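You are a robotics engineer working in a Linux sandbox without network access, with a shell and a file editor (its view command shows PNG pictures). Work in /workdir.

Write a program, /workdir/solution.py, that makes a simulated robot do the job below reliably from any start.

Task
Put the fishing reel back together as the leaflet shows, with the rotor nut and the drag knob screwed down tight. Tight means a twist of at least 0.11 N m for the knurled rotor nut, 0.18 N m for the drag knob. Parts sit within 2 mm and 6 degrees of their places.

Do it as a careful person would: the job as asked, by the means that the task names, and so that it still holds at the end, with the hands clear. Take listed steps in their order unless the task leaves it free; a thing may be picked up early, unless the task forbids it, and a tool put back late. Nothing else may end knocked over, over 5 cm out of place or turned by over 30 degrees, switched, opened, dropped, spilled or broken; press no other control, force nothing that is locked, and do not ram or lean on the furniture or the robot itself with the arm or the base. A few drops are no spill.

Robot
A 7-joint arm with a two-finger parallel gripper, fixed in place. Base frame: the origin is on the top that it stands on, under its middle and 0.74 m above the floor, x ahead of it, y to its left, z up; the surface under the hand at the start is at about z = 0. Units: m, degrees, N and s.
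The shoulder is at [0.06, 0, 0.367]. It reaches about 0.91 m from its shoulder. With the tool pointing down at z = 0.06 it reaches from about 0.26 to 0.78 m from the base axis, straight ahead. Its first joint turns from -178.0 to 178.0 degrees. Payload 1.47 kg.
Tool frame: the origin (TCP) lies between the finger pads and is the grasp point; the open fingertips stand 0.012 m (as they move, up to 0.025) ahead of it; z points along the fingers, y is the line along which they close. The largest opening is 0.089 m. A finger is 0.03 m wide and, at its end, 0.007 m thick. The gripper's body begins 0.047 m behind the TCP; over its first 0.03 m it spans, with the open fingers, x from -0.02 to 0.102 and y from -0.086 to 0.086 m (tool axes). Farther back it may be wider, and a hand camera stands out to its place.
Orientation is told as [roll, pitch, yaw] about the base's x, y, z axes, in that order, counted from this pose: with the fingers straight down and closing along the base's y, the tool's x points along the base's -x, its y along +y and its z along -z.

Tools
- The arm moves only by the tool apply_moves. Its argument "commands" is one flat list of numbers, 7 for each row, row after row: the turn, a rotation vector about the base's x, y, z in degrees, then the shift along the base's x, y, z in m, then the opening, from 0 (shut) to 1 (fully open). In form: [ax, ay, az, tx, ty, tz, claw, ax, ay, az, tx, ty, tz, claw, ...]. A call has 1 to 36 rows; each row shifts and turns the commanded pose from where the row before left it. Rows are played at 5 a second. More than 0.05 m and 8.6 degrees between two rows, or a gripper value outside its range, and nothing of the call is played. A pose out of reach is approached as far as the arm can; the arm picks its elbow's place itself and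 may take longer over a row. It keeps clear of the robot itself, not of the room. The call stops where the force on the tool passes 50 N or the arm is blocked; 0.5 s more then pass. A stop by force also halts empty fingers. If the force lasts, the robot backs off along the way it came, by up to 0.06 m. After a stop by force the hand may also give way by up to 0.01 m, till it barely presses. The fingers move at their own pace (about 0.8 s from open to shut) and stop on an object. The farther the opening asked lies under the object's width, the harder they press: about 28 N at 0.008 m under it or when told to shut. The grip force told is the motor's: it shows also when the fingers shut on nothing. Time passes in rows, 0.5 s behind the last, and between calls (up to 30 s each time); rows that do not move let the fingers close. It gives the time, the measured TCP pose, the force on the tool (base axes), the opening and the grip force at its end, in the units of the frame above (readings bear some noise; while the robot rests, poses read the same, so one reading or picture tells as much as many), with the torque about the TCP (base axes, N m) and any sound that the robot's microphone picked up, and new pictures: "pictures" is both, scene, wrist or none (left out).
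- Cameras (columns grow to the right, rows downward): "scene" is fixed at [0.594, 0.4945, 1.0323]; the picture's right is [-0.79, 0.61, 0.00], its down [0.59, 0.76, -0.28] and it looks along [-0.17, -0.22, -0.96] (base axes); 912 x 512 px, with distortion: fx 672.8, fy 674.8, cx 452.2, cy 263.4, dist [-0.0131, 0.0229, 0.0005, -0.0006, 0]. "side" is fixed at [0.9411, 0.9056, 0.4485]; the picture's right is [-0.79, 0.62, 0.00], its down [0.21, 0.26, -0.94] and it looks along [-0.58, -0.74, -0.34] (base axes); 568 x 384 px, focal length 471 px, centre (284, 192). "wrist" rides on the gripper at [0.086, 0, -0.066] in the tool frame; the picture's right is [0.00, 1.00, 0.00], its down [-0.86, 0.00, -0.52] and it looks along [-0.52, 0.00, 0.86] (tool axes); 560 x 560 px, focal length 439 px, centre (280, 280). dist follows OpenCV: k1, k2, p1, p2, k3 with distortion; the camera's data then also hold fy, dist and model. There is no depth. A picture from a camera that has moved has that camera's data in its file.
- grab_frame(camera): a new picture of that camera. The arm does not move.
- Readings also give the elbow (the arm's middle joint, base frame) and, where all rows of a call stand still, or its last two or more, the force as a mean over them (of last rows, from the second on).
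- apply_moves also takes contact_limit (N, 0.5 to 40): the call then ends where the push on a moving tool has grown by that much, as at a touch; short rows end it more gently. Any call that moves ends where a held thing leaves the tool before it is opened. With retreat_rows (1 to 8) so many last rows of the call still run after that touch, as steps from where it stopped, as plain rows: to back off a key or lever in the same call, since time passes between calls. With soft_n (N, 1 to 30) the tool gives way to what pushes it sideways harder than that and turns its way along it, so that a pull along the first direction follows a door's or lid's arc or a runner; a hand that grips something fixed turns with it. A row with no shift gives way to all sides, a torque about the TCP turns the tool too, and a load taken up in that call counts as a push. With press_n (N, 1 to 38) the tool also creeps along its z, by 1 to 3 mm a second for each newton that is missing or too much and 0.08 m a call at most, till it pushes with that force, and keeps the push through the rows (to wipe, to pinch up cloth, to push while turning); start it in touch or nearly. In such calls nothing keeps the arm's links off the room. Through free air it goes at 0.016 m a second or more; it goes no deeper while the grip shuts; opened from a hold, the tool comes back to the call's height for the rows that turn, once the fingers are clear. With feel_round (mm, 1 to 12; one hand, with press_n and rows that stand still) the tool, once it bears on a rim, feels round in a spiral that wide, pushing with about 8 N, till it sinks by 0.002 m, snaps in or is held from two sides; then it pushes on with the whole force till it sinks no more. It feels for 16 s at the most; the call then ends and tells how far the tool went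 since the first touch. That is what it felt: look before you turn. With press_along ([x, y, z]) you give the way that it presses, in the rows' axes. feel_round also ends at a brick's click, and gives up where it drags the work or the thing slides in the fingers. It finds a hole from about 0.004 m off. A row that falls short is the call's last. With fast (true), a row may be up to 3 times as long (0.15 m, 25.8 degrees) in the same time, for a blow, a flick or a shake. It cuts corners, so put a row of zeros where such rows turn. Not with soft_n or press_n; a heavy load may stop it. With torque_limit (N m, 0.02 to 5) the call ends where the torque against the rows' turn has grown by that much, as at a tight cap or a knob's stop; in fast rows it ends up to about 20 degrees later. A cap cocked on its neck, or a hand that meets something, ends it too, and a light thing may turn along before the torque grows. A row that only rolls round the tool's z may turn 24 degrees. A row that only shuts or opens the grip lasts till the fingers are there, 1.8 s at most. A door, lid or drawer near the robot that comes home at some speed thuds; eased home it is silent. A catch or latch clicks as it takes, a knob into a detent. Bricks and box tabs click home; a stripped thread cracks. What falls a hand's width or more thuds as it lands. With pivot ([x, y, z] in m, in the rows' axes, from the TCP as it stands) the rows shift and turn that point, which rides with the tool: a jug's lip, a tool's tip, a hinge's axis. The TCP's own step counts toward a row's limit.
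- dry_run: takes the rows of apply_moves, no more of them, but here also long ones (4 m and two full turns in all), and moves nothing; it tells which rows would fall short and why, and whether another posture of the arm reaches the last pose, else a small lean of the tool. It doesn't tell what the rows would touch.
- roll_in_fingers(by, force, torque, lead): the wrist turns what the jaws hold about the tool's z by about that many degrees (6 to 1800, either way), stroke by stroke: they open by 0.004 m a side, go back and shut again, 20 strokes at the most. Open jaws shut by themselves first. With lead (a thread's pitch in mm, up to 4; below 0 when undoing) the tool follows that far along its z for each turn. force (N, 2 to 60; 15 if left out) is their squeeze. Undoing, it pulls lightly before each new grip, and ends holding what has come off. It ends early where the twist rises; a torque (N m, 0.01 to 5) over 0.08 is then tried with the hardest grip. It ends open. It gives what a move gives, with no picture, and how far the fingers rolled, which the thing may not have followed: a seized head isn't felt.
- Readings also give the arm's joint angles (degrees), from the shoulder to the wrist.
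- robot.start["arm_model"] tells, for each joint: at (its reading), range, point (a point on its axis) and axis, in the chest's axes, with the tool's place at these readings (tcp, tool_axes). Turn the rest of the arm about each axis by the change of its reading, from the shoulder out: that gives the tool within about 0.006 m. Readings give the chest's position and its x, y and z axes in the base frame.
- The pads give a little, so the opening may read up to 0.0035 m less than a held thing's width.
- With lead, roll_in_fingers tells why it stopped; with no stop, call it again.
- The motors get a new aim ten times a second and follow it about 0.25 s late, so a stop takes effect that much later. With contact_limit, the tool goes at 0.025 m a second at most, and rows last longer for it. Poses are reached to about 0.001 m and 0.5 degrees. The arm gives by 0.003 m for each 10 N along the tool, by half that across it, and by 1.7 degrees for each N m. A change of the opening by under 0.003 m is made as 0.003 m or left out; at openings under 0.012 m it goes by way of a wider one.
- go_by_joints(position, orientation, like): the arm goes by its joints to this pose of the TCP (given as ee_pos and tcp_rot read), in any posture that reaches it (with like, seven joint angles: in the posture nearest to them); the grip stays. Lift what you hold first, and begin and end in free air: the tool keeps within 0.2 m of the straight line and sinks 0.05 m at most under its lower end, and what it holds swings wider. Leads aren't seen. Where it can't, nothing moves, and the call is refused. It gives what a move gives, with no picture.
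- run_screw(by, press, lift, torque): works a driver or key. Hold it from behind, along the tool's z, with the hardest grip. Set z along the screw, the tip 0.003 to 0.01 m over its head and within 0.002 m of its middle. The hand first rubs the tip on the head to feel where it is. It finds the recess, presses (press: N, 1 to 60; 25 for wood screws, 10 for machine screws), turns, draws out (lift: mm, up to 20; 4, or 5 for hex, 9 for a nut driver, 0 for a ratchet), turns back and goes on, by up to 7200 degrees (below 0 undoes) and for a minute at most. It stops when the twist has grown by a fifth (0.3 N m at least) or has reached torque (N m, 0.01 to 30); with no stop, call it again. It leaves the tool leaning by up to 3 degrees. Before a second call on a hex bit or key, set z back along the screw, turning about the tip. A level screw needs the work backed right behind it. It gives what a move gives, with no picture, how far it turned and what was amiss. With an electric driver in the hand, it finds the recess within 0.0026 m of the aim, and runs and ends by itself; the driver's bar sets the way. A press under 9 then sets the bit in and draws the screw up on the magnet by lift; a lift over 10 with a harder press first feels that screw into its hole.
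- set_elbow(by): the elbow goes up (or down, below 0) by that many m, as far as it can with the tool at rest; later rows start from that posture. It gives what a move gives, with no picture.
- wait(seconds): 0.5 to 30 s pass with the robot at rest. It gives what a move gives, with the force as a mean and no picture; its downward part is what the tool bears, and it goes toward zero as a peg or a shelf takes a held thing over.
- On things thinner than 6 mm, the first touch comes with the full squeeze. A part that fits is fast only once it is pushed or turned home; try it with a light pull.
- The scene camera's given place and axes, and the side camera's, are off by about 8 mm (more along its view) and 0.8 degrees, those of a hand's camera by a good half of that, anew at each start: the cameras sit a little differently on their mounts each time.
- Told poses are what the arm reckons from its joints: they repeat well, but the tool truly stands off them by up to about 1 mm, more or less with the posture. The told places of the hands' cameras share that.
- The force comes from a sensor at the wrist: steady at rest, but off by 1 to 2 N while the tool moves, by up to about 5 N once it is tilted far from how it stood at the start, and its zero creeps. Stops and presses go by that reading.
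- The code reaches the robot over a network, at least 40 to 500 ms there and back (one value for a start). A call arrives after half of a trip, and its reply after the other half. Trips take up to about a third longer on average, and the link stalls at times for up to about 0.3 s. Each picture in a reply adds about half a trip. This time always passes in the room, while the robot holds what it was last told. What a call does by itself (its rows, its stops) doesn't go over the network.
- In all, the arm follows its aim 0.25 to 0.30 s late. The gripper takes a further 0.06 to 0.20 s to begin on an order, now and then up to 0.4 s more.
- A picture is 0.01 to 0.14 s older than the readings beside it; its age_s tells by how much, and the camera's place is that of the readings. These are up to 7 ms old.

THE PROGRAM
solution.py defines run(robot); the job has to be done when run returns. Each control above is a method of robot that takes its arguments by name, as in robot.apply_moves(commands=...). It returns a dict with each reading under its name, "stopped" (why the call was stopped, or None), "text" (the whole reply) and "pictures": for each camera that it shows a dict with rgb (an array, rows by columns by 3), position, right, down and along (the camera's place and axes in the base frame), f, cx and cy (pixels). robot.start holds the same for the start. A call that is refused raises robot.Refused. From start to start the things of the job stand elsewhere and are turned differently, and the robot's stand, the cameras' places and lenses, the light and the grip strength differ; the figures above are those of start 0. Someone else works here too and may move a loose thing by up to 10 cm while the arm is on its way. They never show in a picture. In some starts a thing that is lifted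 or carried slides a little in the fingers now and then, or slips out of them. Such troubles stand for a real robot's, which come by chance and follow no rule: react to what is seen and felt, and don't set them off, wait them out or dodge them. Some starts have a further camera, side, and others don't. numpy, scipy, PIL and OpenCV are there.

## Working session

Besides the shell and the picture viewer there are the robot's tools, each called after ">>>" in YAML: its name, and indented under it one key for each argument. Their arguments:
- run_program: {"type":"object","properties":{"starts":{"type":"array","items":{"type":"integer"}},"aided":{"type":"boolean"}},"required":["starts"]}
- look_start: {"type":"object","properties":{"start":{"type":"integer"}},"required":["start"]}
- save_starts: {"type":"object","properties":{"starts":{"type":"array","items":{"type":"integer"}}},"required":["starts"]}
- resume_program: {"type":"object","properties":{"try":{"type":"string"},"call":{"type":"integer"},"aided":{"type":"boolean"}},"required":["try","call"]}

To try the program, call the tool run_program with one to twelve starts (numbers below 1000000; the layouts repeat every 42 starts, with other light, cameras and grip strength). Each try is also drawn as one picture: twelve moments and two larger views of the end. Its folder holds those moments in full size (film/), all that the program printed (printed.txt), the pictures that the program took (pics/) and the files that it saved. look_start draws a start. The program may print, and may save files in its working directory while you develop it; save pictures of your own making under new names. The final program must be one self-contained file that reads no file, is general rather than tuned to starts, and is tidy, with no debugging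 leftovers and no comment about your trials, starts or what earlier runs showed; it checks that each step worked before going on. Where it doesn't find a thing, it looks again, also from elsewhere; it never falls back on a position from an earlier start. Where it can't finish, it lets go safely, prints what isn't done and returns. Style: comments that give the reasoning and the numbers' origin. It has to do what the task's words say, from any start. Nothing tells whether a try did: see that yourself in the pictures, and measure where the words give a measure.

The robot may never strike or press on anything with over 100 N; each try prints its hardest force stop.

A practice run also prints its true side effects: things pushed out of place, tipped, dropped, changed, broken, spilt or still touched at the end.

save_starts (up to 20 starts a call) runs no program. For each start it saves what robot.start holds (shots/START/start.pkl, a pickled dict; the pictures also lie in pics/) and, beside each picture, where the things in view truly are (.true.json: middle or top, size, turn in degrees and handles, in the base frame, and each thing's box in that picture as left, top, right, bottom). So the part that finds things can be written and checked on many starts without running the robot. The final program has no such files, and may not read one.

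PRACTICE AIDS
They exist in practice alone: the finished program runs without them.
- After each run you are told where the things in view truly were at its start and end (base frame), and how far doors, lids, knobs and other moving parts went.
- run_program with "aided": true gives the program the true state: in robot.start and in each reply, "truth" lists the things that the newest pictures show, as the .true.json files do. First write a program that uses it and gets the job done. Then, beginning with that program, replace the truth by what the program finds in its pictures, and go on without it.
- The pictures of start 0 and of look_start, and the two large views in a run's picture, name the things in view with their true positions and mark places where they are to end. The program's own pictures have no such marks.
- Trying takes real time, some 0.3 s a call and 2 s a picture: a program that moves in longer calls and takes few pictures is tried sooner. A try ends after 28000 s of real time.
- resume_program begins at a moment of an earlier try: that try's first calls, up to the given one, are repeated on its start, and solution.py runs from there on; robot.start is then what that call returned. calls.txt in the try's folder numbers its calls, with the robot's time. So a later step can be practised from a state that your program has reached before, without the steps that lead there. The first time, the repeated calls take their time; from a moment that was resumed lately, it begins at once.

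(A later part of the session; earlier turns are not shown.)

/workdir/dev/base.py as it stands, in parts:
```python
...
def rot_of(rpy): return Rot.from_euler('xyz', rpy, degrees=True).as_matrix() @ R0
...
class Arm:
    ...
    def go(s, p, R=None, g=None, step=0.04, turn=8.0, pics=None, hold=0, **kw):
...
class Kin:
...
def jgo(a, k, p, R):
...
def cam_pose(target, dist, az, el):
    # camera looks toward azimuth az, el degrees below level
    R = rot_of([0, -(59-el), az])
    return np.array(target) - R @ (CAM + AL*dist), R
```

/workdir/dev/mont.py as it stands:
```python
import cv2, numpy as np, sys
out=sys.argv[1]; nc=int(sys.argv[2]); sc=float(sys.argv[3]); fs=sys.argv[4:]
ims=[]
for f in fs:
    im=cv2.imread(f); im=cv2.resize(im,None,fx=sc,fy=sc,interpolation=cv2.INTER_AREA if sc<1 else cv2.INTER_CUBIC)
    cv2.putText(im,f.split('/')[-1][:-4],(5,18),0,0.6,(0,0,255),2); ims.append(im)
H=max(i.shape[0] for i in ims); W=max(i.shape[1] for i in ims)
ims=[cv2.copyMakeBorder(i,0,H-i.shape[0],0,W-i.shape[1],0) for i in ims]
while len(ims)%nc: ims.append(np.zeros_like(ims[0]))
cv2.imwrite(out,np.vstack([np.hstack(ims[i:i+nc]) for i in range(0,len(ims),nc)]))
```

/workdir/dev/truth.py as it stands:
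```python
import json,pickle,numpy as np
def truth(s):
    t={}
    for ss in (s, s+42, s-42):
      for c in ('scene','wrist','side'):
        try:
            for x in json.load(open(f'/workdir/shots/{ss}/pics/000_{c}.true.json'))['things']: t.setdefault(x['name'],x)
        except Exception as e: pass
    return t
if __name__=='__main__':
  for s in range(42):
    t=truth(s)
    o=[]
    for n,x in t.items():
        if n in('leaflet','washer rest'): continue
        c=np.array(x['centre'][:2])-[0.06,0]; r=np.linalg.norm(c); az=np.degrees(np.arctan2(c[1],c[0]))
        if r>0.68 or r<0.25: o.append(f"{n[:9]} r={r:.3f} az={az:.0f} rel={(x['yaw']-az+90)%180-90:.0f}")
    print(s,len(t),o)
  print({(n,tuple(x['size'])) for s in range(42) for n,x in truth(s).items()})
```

View /workdir/dev/m.png

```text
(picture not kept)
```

```bash
cd /workdir && python3 - <<'E'
import cv2,glob,numpy as np
fs=sorted(glob.glob('runs/006_start0/pics/*wrist.png'))
ims=[cv2.imread(f)[::-1,::-1] for f in fs[8:]]+[np.zeros((560,560,3),np.uint8)]
cv2.imwrite('dev/m.png',np.vstack([np.hstack(ims[0:3]),np.hstack(ims[3:6])]))
cv2.imwrite('dev/m2.png',np.vstack([np.hstack(ims[6:9]),np.hstack(ims[9:12])]))
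E
```

```text
(no output)
```

View /workdir/dev/m.png

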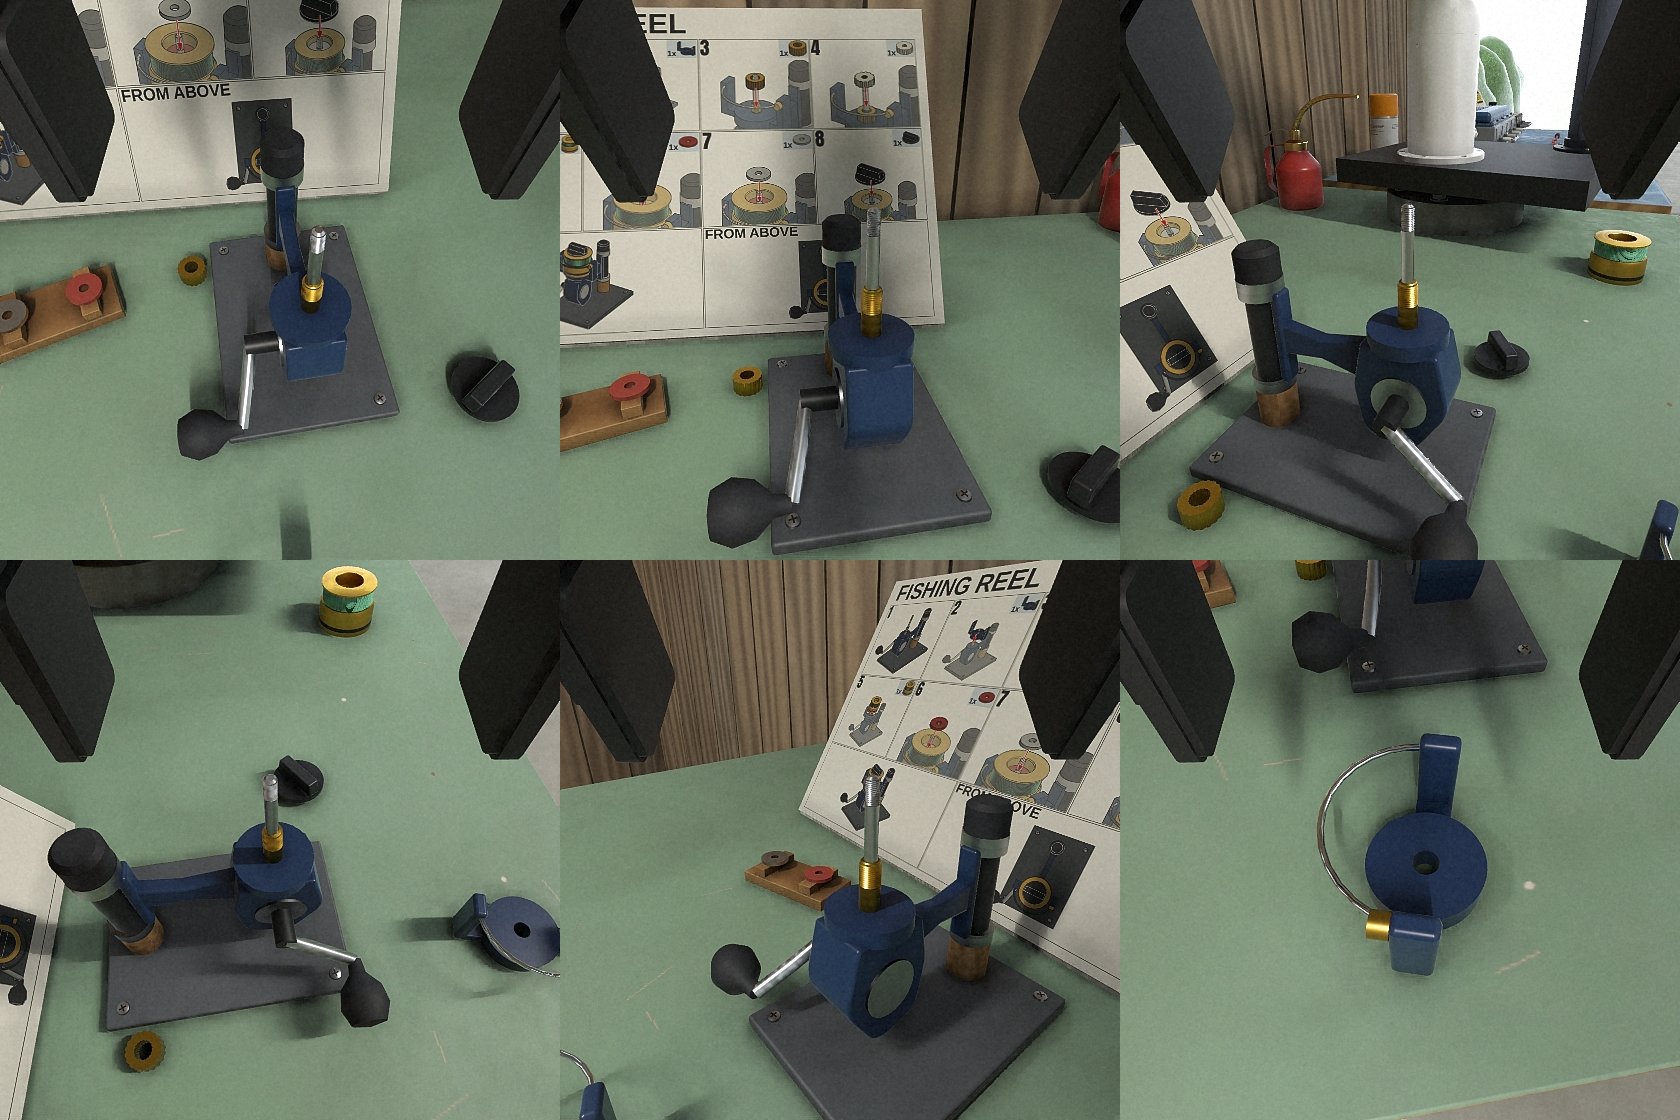

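View /workdir/dev/m2.png

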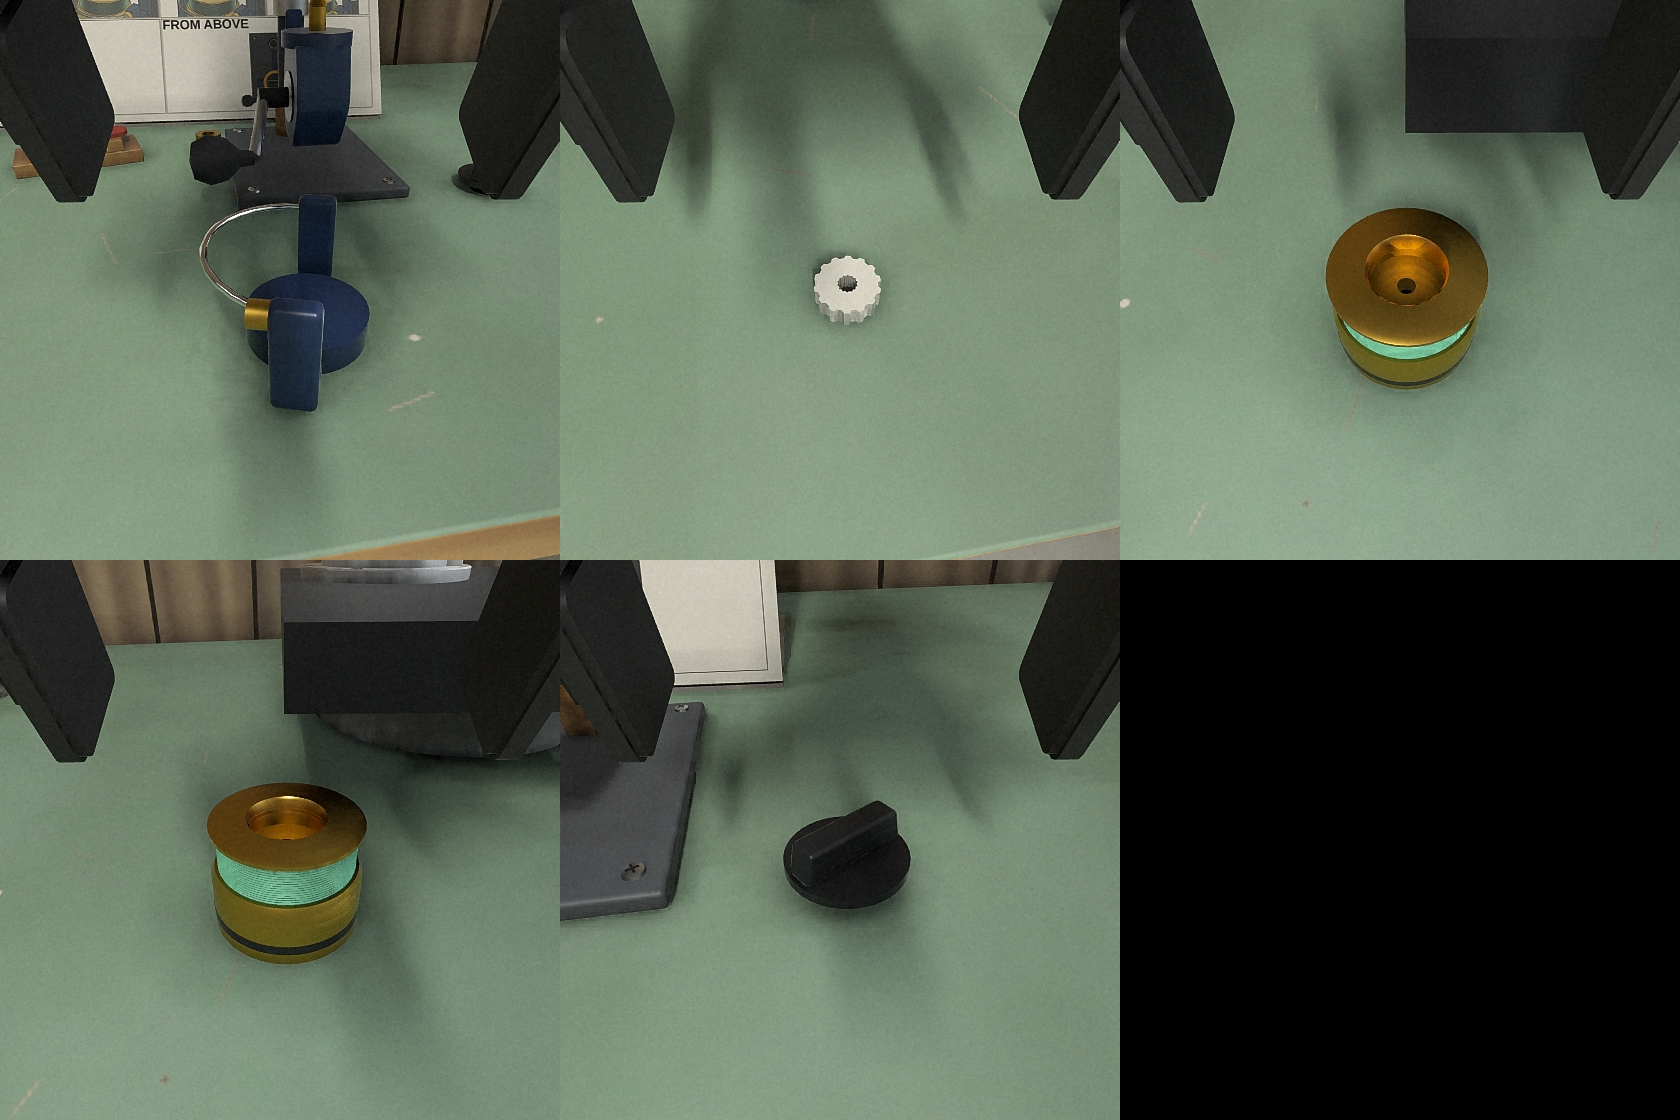

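```bash
cd /workdir
cat > dev/cal.py <<'E'
import numpy as np, cv2, json, glob, sys
from scipy.optimize import least_squares
from scipy.spatial.transform import Rotation as Rot
def load(f):
    j=json.load(open(f[:-4]+'.json')); j['rgb']=cv2.imread(f)[:,:,::-1].copy(); return j
def pose(j,c=np.zeros(6)):
    R=Rot.from_matrix(np.array([j['right'],j['down'],j['along']]).T).as_matrix(); p=np.array(j['position'])
    return p+R@c[:3], R@cv2.Rodrigues(c[3:6])[0]
def proj(j,c,X):
    p,R=pose(j,c); Y=(np.atleast_2d(X)-p)@R
    return Y[:,:2]/Y[:,2:]*j['f']+[j['cx']-0.5,j['cy']-0.5]
def rays(j,c,uv):
    p,R=pose(j,c); uv=np.atleast_2d(uv)
    d=np.c_[(uv-[j['cx']-0.5,j['cy']-0.5])/j['f'],np.ones(len(uv))]@R.T
    return p,d/np.linalg.norm(d,axis=1)[:,None]
def tri(js,c,uvs):
    A=np.zeros((3,3));b=np.zeros(3)
    for j,uv in zip(js,uvs):
        p,d=rays(j,c,uv); M=np.eye(3)-np.outer(d[0],d[0]); A+=M;b+=M@p
    return np.linalg.solve(A,b)
def calib(js,verbose=True):
    sift=cv2.SIFT_create(contrastThreshold=0.02,enable_precise_upscale=True); F=[]
    for j in js:
        k,d=sift.detectAndCompute(cv2.cvtColor(j['rgb'],cv2.COLOR_RGB2GRAY),None)
        F.append((np.array([x.pt for x in k]),d))
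    pairs=[]
    def epi(a,b,ua,ub,c):
        pa,da=rays(js[a],c,ua); pb,db=rays(js[b],c,ub); t=pb-pa
        n=np.cross(da,db); s=np.sqrt((np.cross(t,da)**2).sum(1)+(np.cross(t,db)**2).sum(1))
        return n@t/s*js[a]['f']
    for a in range(len(js)):
        for b in range(a):
            if np.linalg.norm(np.subtract(js[a]['position'],js[b]['position']))<0.03: continue
            m=[x for x,y in cv2.BFMatcher().knnMatch(F[a][1],F[b][1],k=2) if x.distance<0.7*y.distance]
            if len(m)<5: continue
            ua=F[a][0][[x.queryIdx for x in m]]; ub=F[b][0][[x.trainIdx for x in m]]
            ok=(np.abs(epi(a,b,ua,ub,np.zeros(6)))<25)&(np.linalg.norm(ua-ub,axis=1)>3)
            if ok.sum()>=5: pairs.append((a,b,ua[ok],ub[ok]))
    res=lambda c: np.concatenate([epi(a,b,ua,ub,c) for a,b,ua,ub in pairs]+[c/np.r_[[0.005]*3,[0.01]*3]*0.3])
    c=np.zeros(6)
    for s in (5,1.5,0.4): 
        r=least_squares(res,c,loss='cauchy',f_scale=s,x_scale=0.001); c=r.x
    if verbose:
        print(len(r.fun),'median',np.median(np.abs(r.fun)),'c mm',(c[:3]*1000).round(2),'deg',np.degrees(c[3:]).round(3))
        print('sd',(np.sqrt(np.diag(np.linalg.inv(r.jac.T@r.jac)))*0.3*np.r_[[1000]*3,[57.3]*3]).round(3))
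        if verbose>1:
            for a,b,ua,ub in pairs: e=epi(a,b,ua,ub,c); print(a,b,len(e),np.median(e).round(2),np.median(np.abs(e)).round(2))
    return c
if __name__=='__main__':
    js=[load(f) for f in sorted(glob.glob(sys.argv[1]+'/pics/*wrist.png'))]
    c=calib(js,1)
E
python3 dev/cal.py runs/006_start0; python3 dev/cal.py runs/005_start0; python3 - <<'E'
import pickle,numpy as np,sys
sys.path.insert(0,'dev')
from base import *
for s in range(6):
    d=pickle.load(open(f'shots/{s}/start.pkl','rb')); w=d['pictures']['wrist']; R=rot_of(d['tcp_rot'])
    print(R.T@(w['position']-d['ee_pos']), R.T@w['along'])
E
```

```text
1592 median 0.25533435826312184 c mm [1.79 3.69 2.08] deg [-0.315  0.222  0.283]
sd [0.08  0.15  0.116 0.007 0.008 0.006]
279 median 0.7130638386359373 c mm [0.53 3.16 3.78] deg [-0.185  0.07   0.369]
sd [0.539 1.886 2.579 0.054 0.035 0.029]
[ 0.0855  0.     -0.0649] [-5.168e-01  1.000e-04  8.561e-01]
[ 0.0858  0.0002 -0.0649] [-0.5183  0.0011  0.8552]
[ 0.08571332  0.0004     -0.0648505 ] [-5.17394437e-01  6.00000000e-04  8.55798280e-01]
[ 0.0856  0.0001 -0.0652] [-0.5178 -0.0012  0.8555]
[ 0.0858  0.0002 -0.0653] [-5.168e-01  4.000e-04  8.561e-01]
[ 8.58000000e-02  2.61954302e-05 -6.48003033e-02] [-5.16500000e-01 -8.87134095e-05  8.56204907e-01]
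```

```bash
cd /workdir && cat > dev/m1.py <<'E'
import sys; sys.path.insert(0,'dev')
from cal import *
np.set_printoptions(precision=4,suppress=True)
fs=sorted(glob.glob('runs/006_start0/pics/*wrist.png')); js=[load(f) for f in fs]
c=np.r_[np.array([1.79,3.69,2.08])/1000,np.radians([-0.315,0.222,0.283])]
V=dict(zip('ABCDEFGHIJK',js[8:]))
P={'tip':dict(A=(318,230),B=(314,206),C=(289,205),D=(270,217),E=(311,217)),
'sleeve':dict(A=(313,281),B=(312,290),C=(288,283),D=(272,271),E=(310,302)),
'disc':dict(A=(311,308),B=(311,335),C=(288,323),D=(273,297),E=(309,345)),
'cap':dict(A=(284,140),B=(282,219),C=(135,247),D=(77,286),E=(425,241)),
's1':dict(A=(224,249),B=(222,363),C=(96,456),D=(123,447)),
's2':dict(A=(334,234),E=(480,436)),
's3':dict(A=(379,398),B=(404,494),C=(357,412),F=(403,89)),
's4':dict(B=(233,520),D=(336,413),E=(214,455),F=(248,106)),
'c1':dict(A=(209,241),B=(208,357),C=(69,466),D=(107,466)),
'c3':dict(A=(399,410),B=(431,513),C=(376,407),F=(426,102)),
'crank':dict(A=(203,434),B=(176,512),D=(365,440),E=(175,408),F=(200,80)),
'hub':dict(A=(248,345),B=(243,399),C=(267,424),D=(285,377)),
'rotor hole':dict(F=(306,301),D=(522,369)),
'rotor far arm':dict(F=(321,178),G=(318,198)),
'rotor near arm':dict(F=(296,362),G=(297,305)),
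'roller':dict(F=(258,363),G=(257,314)),
'bail':dict(F=(200,270),G=(203,252)),
'spool':dict(I=(287,270),J=(287,256)),
'knob end':dict(A=(507,368),D=(316,220),K=(324,245)),
}
for n,o in P.items():
    jj=[V[k] for k in o]; uv=[559-np.array(v,float) for v in o.values()]
    X=tri(jj,c,uv); print(n,X,np.array([np.linalg.norm(proj(j,c,X)[0]-u) for j,u in zip(jj,uv)]).round(1))
calib(js,2)
E
python3 dev/m1.py | head -70
```

```text
tip [0.4874 0.1841 0.155 ] [1.2 1.7 1.4 1.3 1.9]
sleeve [0.4872 0.1837 0.116 ] [1.1 0.6 0.3 0.3 0.8]
disc [0.4873 0.1841 0.0927] [1.9 2.2 2.1 2.  1.9]
cap [0.5009 0.0985 0.1244] [1.9 0.9 2.4 1.8 3.1]
s1 [0.5461 0.0904 0.0095] [1.1 0.4 0.6 1. ]
s2 [0.4595 0.0762 0.0095] [1.  1.4]
s3 [0.4393 0.2076 0.0102] [0.8 1.1 0.7 1.5]
s4 [0.5259 0.2214 0.01  ] [0.8 0.6 0.9 1. ]
c1 [0.5579 0.0829 0.0098] [1.4 0.2 1.9 2.6]
c3 [0.4272 0.2157 0.0079] [2.5 2.  1.8 1.8]
crank [0.5472 0.2343 0.0338] [1.9 3.1 0.6 0.1 1.4]
hub [0.5203 0.1904 0.0582] [0.9 1.5 1.3 2.8]
rotor hole [0.499  0.3446 0.0137] [0.7 0.4]
rotor far arm [0.4934 0.3064 0.0415] [0.1 0.1]
rotor near arm [0.5046 0.3805 0.0419] [0.1 0.1]
roller [0.5161 0.3791 0.0375] [0.2 0.2]
bail [0.5365 0.3464 0.0391] [0.1 0.1]
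spool [0.1376 0.2587 0.0464] [0. 0.]
knob end [0.3675 0.2047 0.0286] [17.4 22.1 30.2]
1592 median 0.25533435826312184 c mm [1.79 3.69 2.08] deg [-0.315  0.222  0.283]
sd [0.08  0.15  0.116 0.007 0.008 0.006]
2 1 48 -0.16 0.22
3 1 59 0.0 0.21
3 2 47 0.16 0.27
4 1 39 -0.06 0.15
4 2 79 -0.38 0.39
4 3 23 0.13 0.34
5 1 74 0.05 0.17
5 2 20 -0.0 0.49
5 3 113 -0.17 0.24
5 4 31 0.01 0.3
6 1 56 -0.07 0.22
6 2 21 -0.11 1.39
6 4 70 0.04 0.2
6 5 16 -0.1 0.25
7 1 45 0.22 0.29
7 3 18 -0.23 1.42
7 4 17 -0.05 0.67
7 5 73 0.55 0.69
7 6 47 -0.16 0.19
8 1 20 0.17 0.23
8 3 38 -0.03 0.09
8 5 34 0.03 0.13
9 1 80 0.2 0.21
9 2 41 0.3 0.31
9 3 21 0.16 0.26
9 4 36 0.05 0.21
9 5 44 0.11 0.16
9 6 6 -0.01 0.14
9 7 23 0.28 0.3
9 8 26 0.06 0.34
10 1 15 -0.18 0.21
10 3 18 0.0 0.14
10 5 13 -0.13 0.13
10 8 9 -0.12 0.29
10 9 6 0.21 0.39
11 1 8 0.42 0.91
11 3 7 -0.14 0.14
11 5 10 -0.01 0.11
11 9 7 0.12 0.26
11 10 15 -0.31 0.67
12 1 20 -0.18 0.8
12 2 5 0.1 0.24
12 3 13 -0.09 0.35
12 4 9 0.1 0.18
12 5 25 -0.04 0.21
12 6 8 -0.62 0.74
12 7 6 0.22 1.2
12 8 15 -0.11 0.32
12 9 11 0.55 0.66
```

```bash
cd /workdir && mkdir -p src && cat > src/10_geom.py <<'E'
import cv2
import numpy as np
from scipy import ndimage
from scipy.optimize import least_squares
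from scipy.spatial.transform import Rotation

MM = 1e-3
UP = np.array([0.0, 0.0, 1.0])


# ------------------------------------------------------------------ frames

def turn(rotvec):
    """Rotation matrix of a rotation vector in radians."""
    return cv2.Rodrigues(np.asarray(rotvec, float))[0]


def rotvec_of(R):
    return Rotation.from_matrix(R).as_rotvec()


def about_z(degrees):
    return turn(UP * np.radians(degrees))


def wrap(degrees):
    return (degrees + 180.0) % 360.0 - 180.0


def heading(v):
    return float(np.degrees(np.arctan2(v[1], v[0])))


def norm(v):
    return float(np.linalg.norm(v))


class Pose:
    """A frame: its origin p and its axes, the columns of R."""

    def __init__(self, p=(0.0, 0.0, 0.0), R=None):
        self.p = np.array(p, float)
        self.R = np.eye(3) if R is None else np.array(R, float)

    def __matmul__(self, other):
        return Pose(self.out(other.p), self.R @ other.R)

    def inverse(self):
        return Pose(-self.R.T @ self.p, self.R.T)

    def out(self, local):
        return np.asarray(local) @ self.R.T + self.p

    def into(self, points):
        return (np.asarray(points) - self.p) @ self.R

    def shifted(self, by):
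        return Pose(self.p + by, self.R)

    def raised(self, by):
        return self.shifted(UP * by)

    def at_height(self, z):
        return self.raised(z - self.p[2])

    @property
    def yaw(self):
        return heading(self.R[:, 0])

    @property
    def tilt(self):
        """Angle between the frame's z and the vertical, in degrees."""
        return float(np.degrees(np.arccos(np.clip(self.R[2, 2], -1.0, 1.0))))


def upright(p, yaw=0.0):
    return Pose(p, about_z(yaw))


# ------------------------------------------------------------------ solids
# Things are modelled as a few tubes and blocks, given in mm in the thing's
# own frame. One model serves three ends: which colour a ray meets, where the
# edges lie in a picture, and how far the hand stays away.

def slab(origin, way, low, high):
    """Stretch (t0, t1) of the rays origin + t * way between two parallel planes."""
    way = np.where(np.abs(way) < 1e-9, 1e-9, way)
    a, b = (low - origin) / way, (high - origin) / way
    return np.minimum(a, b), np.maximum(a, b)


class Tube:
    """An upright cylinder, perhaps bored. sharp names its usable edges:
    t(op rim), b(ottom rim), h(ole's mouth), s(ides against the background)."""

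    def __init__(self, diameter, z0, z1, colour, sharp='', bore=0.0, at=(0.0, 0.0)):
        self.r, self.bore = diameter * MM / 2, bore * MM / 2
        self.z0, self.z1 = z0 * MM, z1 * MM
        self.at = np.array(at, float) * MM
        self.colour, self.sharp = colour, sharp

    def within(self, eye, ways, radius):
        o, d = eye[:2] - self.at, ways[:, :2]
        a, b = (d * d).sum(1) + 1e-12, d @ o
        square = b * b - a * (o @ o - radius ** 2)
        root = np.sqrt(np.maximum(square, 0.0))
        return np.where(square > 0, (-b - root) / a, np.inf), np.where(square > 0, (-b + root) / a, -np.inf)

    def hit(self, eye, ways):
        """Where each ray first meets the solid (inf where it misses)."""
        t0, t1 = self.within(eye, ways, self.r)
        z0, z1 = slab(eye[2], ways[:, 2], self.z0, self.z1)
        t0, t1 = np.maximum(t0, z0), np.minimum(t1, z1)
        if self.bore:
            h0, h1 = self.within(eye, ways, self.bore)
            t0 = np.where((t0 >= h0) & (t0 < h1), h1, t0)
        return np.where((t0 < t1) & (t0 > 0), t0, np.inf)

    def edges(self, eye):
        """Points on the usable edges and the edges' directions there."""
        points, ways = [np.zeros((0, 3))], [np.zeros((0, 3))]
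        for key, radius, z in (('t', self.r, self.z1), ('b', self.r, self.z0), ('h', self.bore, self.z1)):
            if key in self.sharp:
                a = np.linspace(0, 2 * np.pi, 32 if key == 'h' else 60, endpoint=False)
                points.append(np.c_[self.at + radius * np.c_[np.cos(a), np.sin(a)], np.full(len(a), z)])
                ways.append(np.c_[-np.sin(a), np.cos(a), 0 * a])
        if 's' in self.sharp:
            o = eye[:2] - self.at
            half = np.arccos(min(1.0, self.r / max(norm(o), 1e-9)))
            z = self.z0 + (self.z1 - self.z0) * np.linspace(0.15, 0.85, 10)
            for a in np.arctan2(o[1], o[0]) + np.array([-half, half]):
                points.append(np.c_[np.tile(self.at + self.r * np.array([np.cos(a), np.sin(a)]), (len(z), 1)), z])
                ways.append(np.tile(UP, (len(z), 1)))
        return np.vstack(points), np.vstack(ways)

    def distance(self, points):
        out = np.linalg.norm(points[:, :2] - self.at, axis=1) - self.r
        over = np.maximum(self.z0 - points[:, 2], points[:, 2] - self.z1)
        return np.hypot(np.maximum(out, 0), np.maximum(over, 0)) + np.minimum(np.maximum(out, over), 0)


class Block:
    """A box along the frame's axes. sharp: t(op edges), b(ottom edges), s(ide edges)."""

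    def __init__(self, x, y, z, colour, sharp=''):
        self.low, self.high = np.sort(np.array([x, y, z], float).T * MM, axis=0)
        self.colour, self.sharp = colour, sharp

    def hit(self, eye, ways):
        t0, t1 = slab(eye, ways, self.low, self.high)
        t0, t1 = t0.max(1), t1.min(1)
        return np.where((t0 < t1) & (t0 > 0), t0, np.inf)

    def edges(self, eye):
        (x0, y0, z0), (x1, y1, z1) = self.low, self.high
        ring = [(x0, y0), (x1, y0), (x1, y1), (x0, y1), (x0, y0)]
        lines = [((*a, z), (*b, z)) for key, z in (('t', z1), ('b', z0)) if key in self.sharp
                 for a, b in zip(ring, ring[1:])]
        lines += [((*a, z0), (*a, z1)) for a in ring[:4] if 's' in self.sharp]
        points, ways = [np.zeros((0, 3))], [np.zeros((0, 3))]
        for a, b in np.array(lines):
            part = np.linspace(0.12, 0.88, 10)[:, None]
            points.append(a + part * (b - a))
            ways.append(np.tile((b - a) / norm(b - a), (len(part), 1)))
        return np.vstack(points), np.vstack(ways)

    def distance(self, points):
        out = np.maximum(self.low - points, points - self.high)
        return np.linalg.norm(np.maximum(out, 0), axis=1) + np.minimum(out.max(1), 0)


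def first_hit(things, eye, ways):
    """Ray parameter of the nearest solid among things, a list of (solids, pose), and its colour."""
    nearest, colour = np.full(len(ways), np.inf), np.full(len(ways), None, object)
    for solids, pose in things:
        local_eye, local_ways = pose.into(eye), ways @ pose.R
        for solid in solids:
            t = solid.hit(local_eye, local_ways)
            colour[t < nearest] = solid.colour
            nearest = np.minimum(nearest, t)
    return nearest, colour
E
cat > dev/eng.py <<'E'
exec(open('/workdir/src/10_geom.py').read())
import json,glob
class View:
    def __init__(s, pic, fix=np.zeros(6)):
        s.rgb=pic['rgb']; s.f=np.array([pic['f'],pic.get('fy',pic['f'])]); s.c=np.array([pic['cx'],pic['cy']])-0.5
        s.told=Pose(pic['position'],Rotation.from_matrix(np.array([pic['right'],pic['down'],pic['along']]).T).as_matrix())
        s.cam=s.told@Pose(fix[:3],turn(fix[3:])); s.img=s.rgb.astype(np.float32)
    def project(s,X):
        Y=s.cam.into(X); return Y[...,:2]/Y[...,2:]*s.f+s.c
    def sample(s,uv):
        return cv2.remap(s.img,uv[...,0].astype(np.float32),uv[...,1].astype(np.float32),cv2.INTER_CUBIC,borderMode=cv2.BORDER_REPLICATE)
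def load(f,fix=np.zeros(6)):
    j=json.load(open(f[:-4]+'.json')); j['rgb']=cv2.imread(f)[:,:,::-1].copy(); return View(j,fix)
def model_edges(v,solids,pose):
    e=[s.edges(pose.into(v.cam.p)) for s in solids]
    return pose.out(np.vstack([a for a,b in e])), np.vstack([b for a,b in e])@pose.R.T
def visible(v,P,things):
    d=P-v.cam.p; L=np.linalg.norm(d,axis=1); t,_=first_hit(things,v.cam.p,d/L[:,None]); uv=v.project(P)
    return (t>L-0.0008)&(uv>4).all(1)&(uv<np.array(v.rgb.shape[1::-1])-5).all(1)
def search(v,uv,n,reach):
    s=np.arange(-reach-1,reach+1.01,0.5); t=np.c_[-n[:,1],n[:,0]]
    prof=sum(v.sample(uv[:,None]+s[None,:,None]*n[:,None]+k*t[:,None]) for k in (-1,0,1))/3
    g=np.linalg.norm(prof[:,2:]-prof[:,:-2],axis=2); s=s[1:-1]
    peak=(g[:,1:-1]>=g[:,:-2])&(g[:,1:-1]>g[:,2:])
    i=np.argmax(peak*np.sqrt(g[:,1:-1])*np.exp(-0.5*(s[1:-1]/(0.7*reach))**2),axis=1)+1; r=np.arange(len(i))
    a,b,c=g[r,i-1],g[r,i],g[r,i+1]
    return s[i]+0.5*np.clip(0.5*(a-c)/(a-2*b+c-1e-6),-1,1), b*peak[r,i-1]
def fit_dims(views,build,x0,sig,others=lambda v:[],reaches=(5,3,2,1.5,1.5)):
    names=list(x0); x=np.array([x0[k] for k in names],float); xi=x.copy(); sg=np.array([sig.get(k,3.0) for k in names])
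    for reach in reaches:
        solids,pose=build(**dict(zip(names,x))); obs=[]
        for v in views:
            P,T=model_edges(v,solids,pose); ok=visible(v,P,[(solids,pose)]+others(v))
            uv=v.project(P[ok]); t=v.project(P[ok]+1e-4*T[ok])-uv; t/=np.linalg.norm(t,axis=1)[:,None]+1e-12; n=np.c_[t[:,1],-t[:,0]]
            if not ok.any(): continue
            off,g=search(v,uv,n,reach); obs.append((v,ok,uv+off[:,None]*n,n,np.clip((g-4)/12,0,1)))
        def res(x):
            solids,pose=build(**dict(zip(names,x)))
            return np.concatenate([((v.project(model_edges(v,solids,pose)[0][ok])-uv)*n).sum(1)*w for v,ok,uv,n,w in obs]+[(x-xi)/sg*0.3])
        r=least_squares(res,x,loss='cauchy',f_scale=reach/4,diff_step=None,max_nfev=8); x=r.x
    print({k:round(float(a),2) for k,a in zip(names,x)},'med',np.median(np.abs(r.fun[r.fun!=0])).round(2))
    return build(**dict(zip(names,x)))
def overlay(v,solids,pose,size=90,z=4,others=[],flip=True):
    P,T=model_edges(v,solids,pose); ok=visible(v,P,[(solids,pose)]+others); uv=v.project(P[ok])
    c=((uv.min(0)+uv.max(0))/2).astype(int) if ok.any() else np.array([280,280]); o=c-size
    im=cv2.warpAffine(v.rgb[:,:,::-1],np.array([[z,0,-o[0]*z],[0,z,-o[1]*z]],float),(int(2*size*z),)*2,flags=cv2.INTER_CUBIC)
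    im=(255*(im/255.)**0.7).astype(np.uint8)
    for u in (uv-o)*z: cv2.circle(im,tuple((u*16).astype(int)),16,(255,0,255),-1,cv2.LINE_AA,4)
    return im[::-1,::-1] if flip else im
def sheet(ims,nc,f='/workdir/dev/m.png'):
    H=max(i.shape[0] for i in ims); W=max(i.shape[1] for i in ims)
    ims=[cv2.copyMakeBorder(np.ascontiguousarray(i),0,H-i.shape[0],0,W-i.shape[1],0) for i in ims]
    while len(ims)%nc: ims.append(ims[0]*0)
    cv2.imwrite(f,np.vstack([np.hstack(ims[i:i+nc]) for i in range(0,len(ims),nc)]))
E
cat > dev/m2.py <<'E'
exec(open('/workdir/dev/eng.py').read())
c=np.r_[np.array([1.79,3.69,2.08])/1000,np.radians([-0.315,0.222,0.283])]
V=dict(zip('ABCDEFGHIJK',[load(f,c) for f in sorted(glob.glob('runs/006_start0/pics/*wrist.png'))[8:]]))
def body(x,y,yaw,ds,ztip,dtip,dsl,zsl,dth,zth,dd,zd,zd0,xr,dc,zc,x0,x1,w,zp):
    return [Tube(ds,zsl,ztip-2,0,'s'),Tube(dtip,ztip-2,ztip,0,'t'),Tube(dth,zth,zsl,0,'st'),Tube(dsl,zd,zth,0,'sb'),Tube(dd,zd0,zd,0,'ts'),
      Block((-26,26),(-15,15),(34,86),0),Block((-80,-20),(-4,4),(60,85),0),
      Tube(dc,zc-14,zc,0,'s',at=(xr,0)),Tube(20,10,zc-14,0,at=(xr,0)),Block((x0,x1),(-w,w),(0,zp),0,'tb'),Tube(30,20,48,0,at=(40,-67))],upright([x*MM,y*MM,0],yaw)
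vs=[V[k] for k in 'ABCDE']
s,p=fit_dims(vs,body,dict(x=487.3,y=184,yaw=99,ds=6,ztip=156,dtip=4,dsl=9,zsl=116,dth=9.5,zth=106,dd=40,zd=94,zd0=86,xr=-86.5,dc=23,zc=126,x0=-110.5,x1=39.5,w=52.5,zp=10),{})
sheet([overlay(v,s[:5],p,85,3.5) for v in vs]+[overlay(vs[2],s,p,200,1.5)],3)
E
python3 dev/m2.py
```

```text
{'x': 487.35, 'y': 183.55, 'yaw': 99.05, 'ds': 5.95, 'ztip': 155.66, 'dtip': 3.45, 'dsl': 9.54, 'zsl': 116.16, 'dth': 9.83, 'zth': 106.01, 'dd': 41.83, 'zd': 92.8, 'zd0': 86.01, 'xr': -87.75, 'dc': 24.75, 'zc': 126.0, 'x0': -111.27, 'x1': 40.76, 'w': 54.69, 'zp': 8.21} med 0.27
```

View /workdir/dev/m.png

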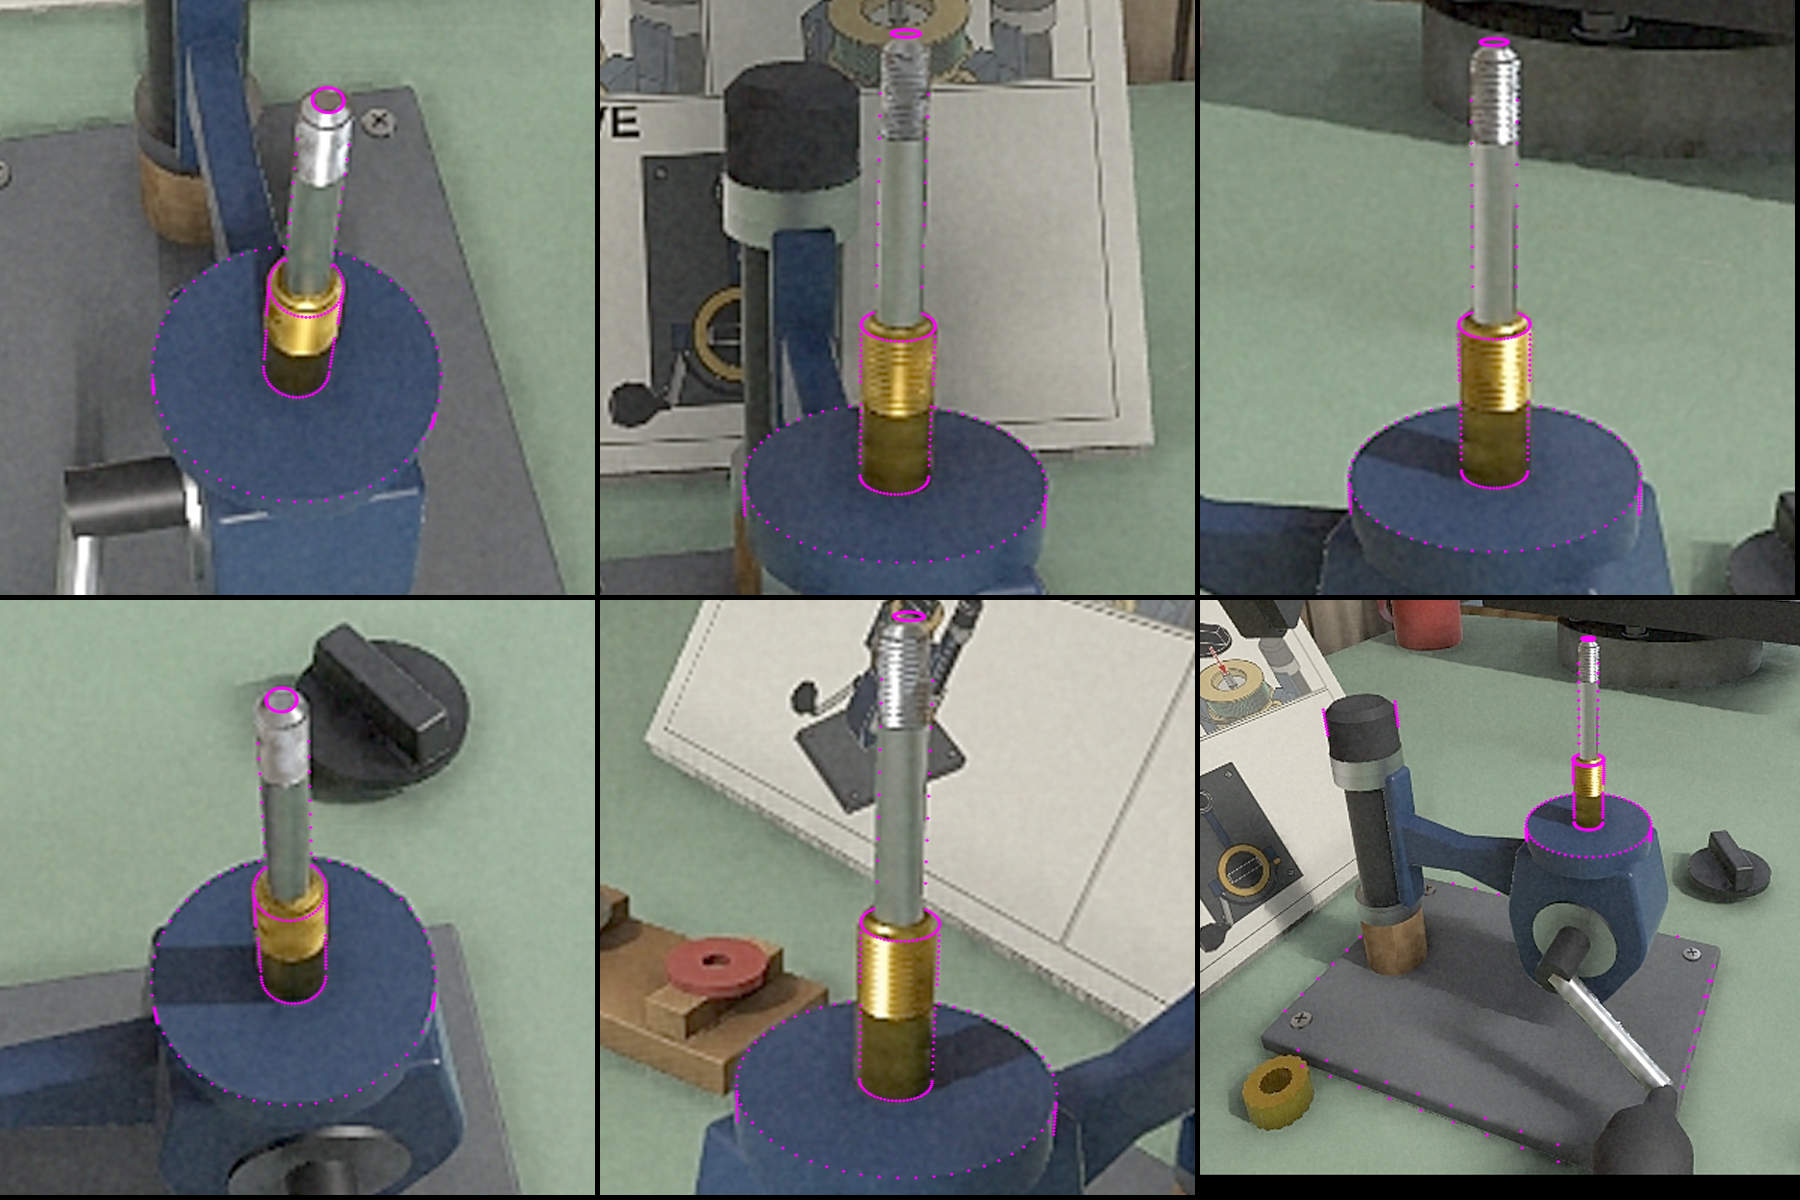

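```bash
cd /workdir && cat > dev/e1.py <<'E'
def run(robot):
    a = Arm(robot); k = Kin(robot.start)
    jgo(a,k,[0.55,0.25,0.3],rot_of([0,0,180]))
    def views(t,lst):
        for d,az,el in lst:
            p,R = cam_pose(t,d,az,el)
            a.go([p[0],p[1],0.2],R); a.go(p,R,pics='wrist',hold=3); a.go([p[0],p[1],0.2],R)
    views([0.5,0.3446,0.02],((0.17,180,59),(0.18,-135,40),(0.17,-90,59),(0.18,170,30),(0.18,90,45)))
    views([0.675,0.376,0.004],((0.14,180,59),(0.14,-100,50),(0.14,110,50)))
    views([0.666,0.142,0.015],((0.16,180,59),(0.16,-100,45),(0.16,-156,35),(0.16,-66,35)))
    views([0.57,0.108,0.005],((0.15,180,59),(0.15,-150,45),(0.24,-90,59)))
    views([0.37,0.2,0.01],((0.15,-90,59),(0.15,-50,25),(0.16,-10,50),(0.15,-140,30)))
    a.go([0.3,0.25,0.25]); 
    views([0.138,0.258,0.03],((0.16,-90,59),(0.16,-140,59),(0.17,-120,25),(0.17,-170,45)))
    a.go([0.3,0.3,0.25]); 
    # gripper in front of the side camera
    for yaw,g in ((52+180,1.0),(52+180,0.33),(52+90,0.33)):
        jgo(a,k,[0.56,0.42,0.2],rot_of([0,0,yaw])); a.go(a.p,g=g,hold=6,pics='wrist'); print(a.last['gripper_width']); robot.grab_frame(camera='side')
    for g in (0.0,0.15,0.5,0.7):
        a.go(a.p,g=g,hold=6,pics='wrist'); print(a.last['gripper_width'])
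E
cat dev/base.py dev/e1.py > solution.py
```

```text
(no output)
```

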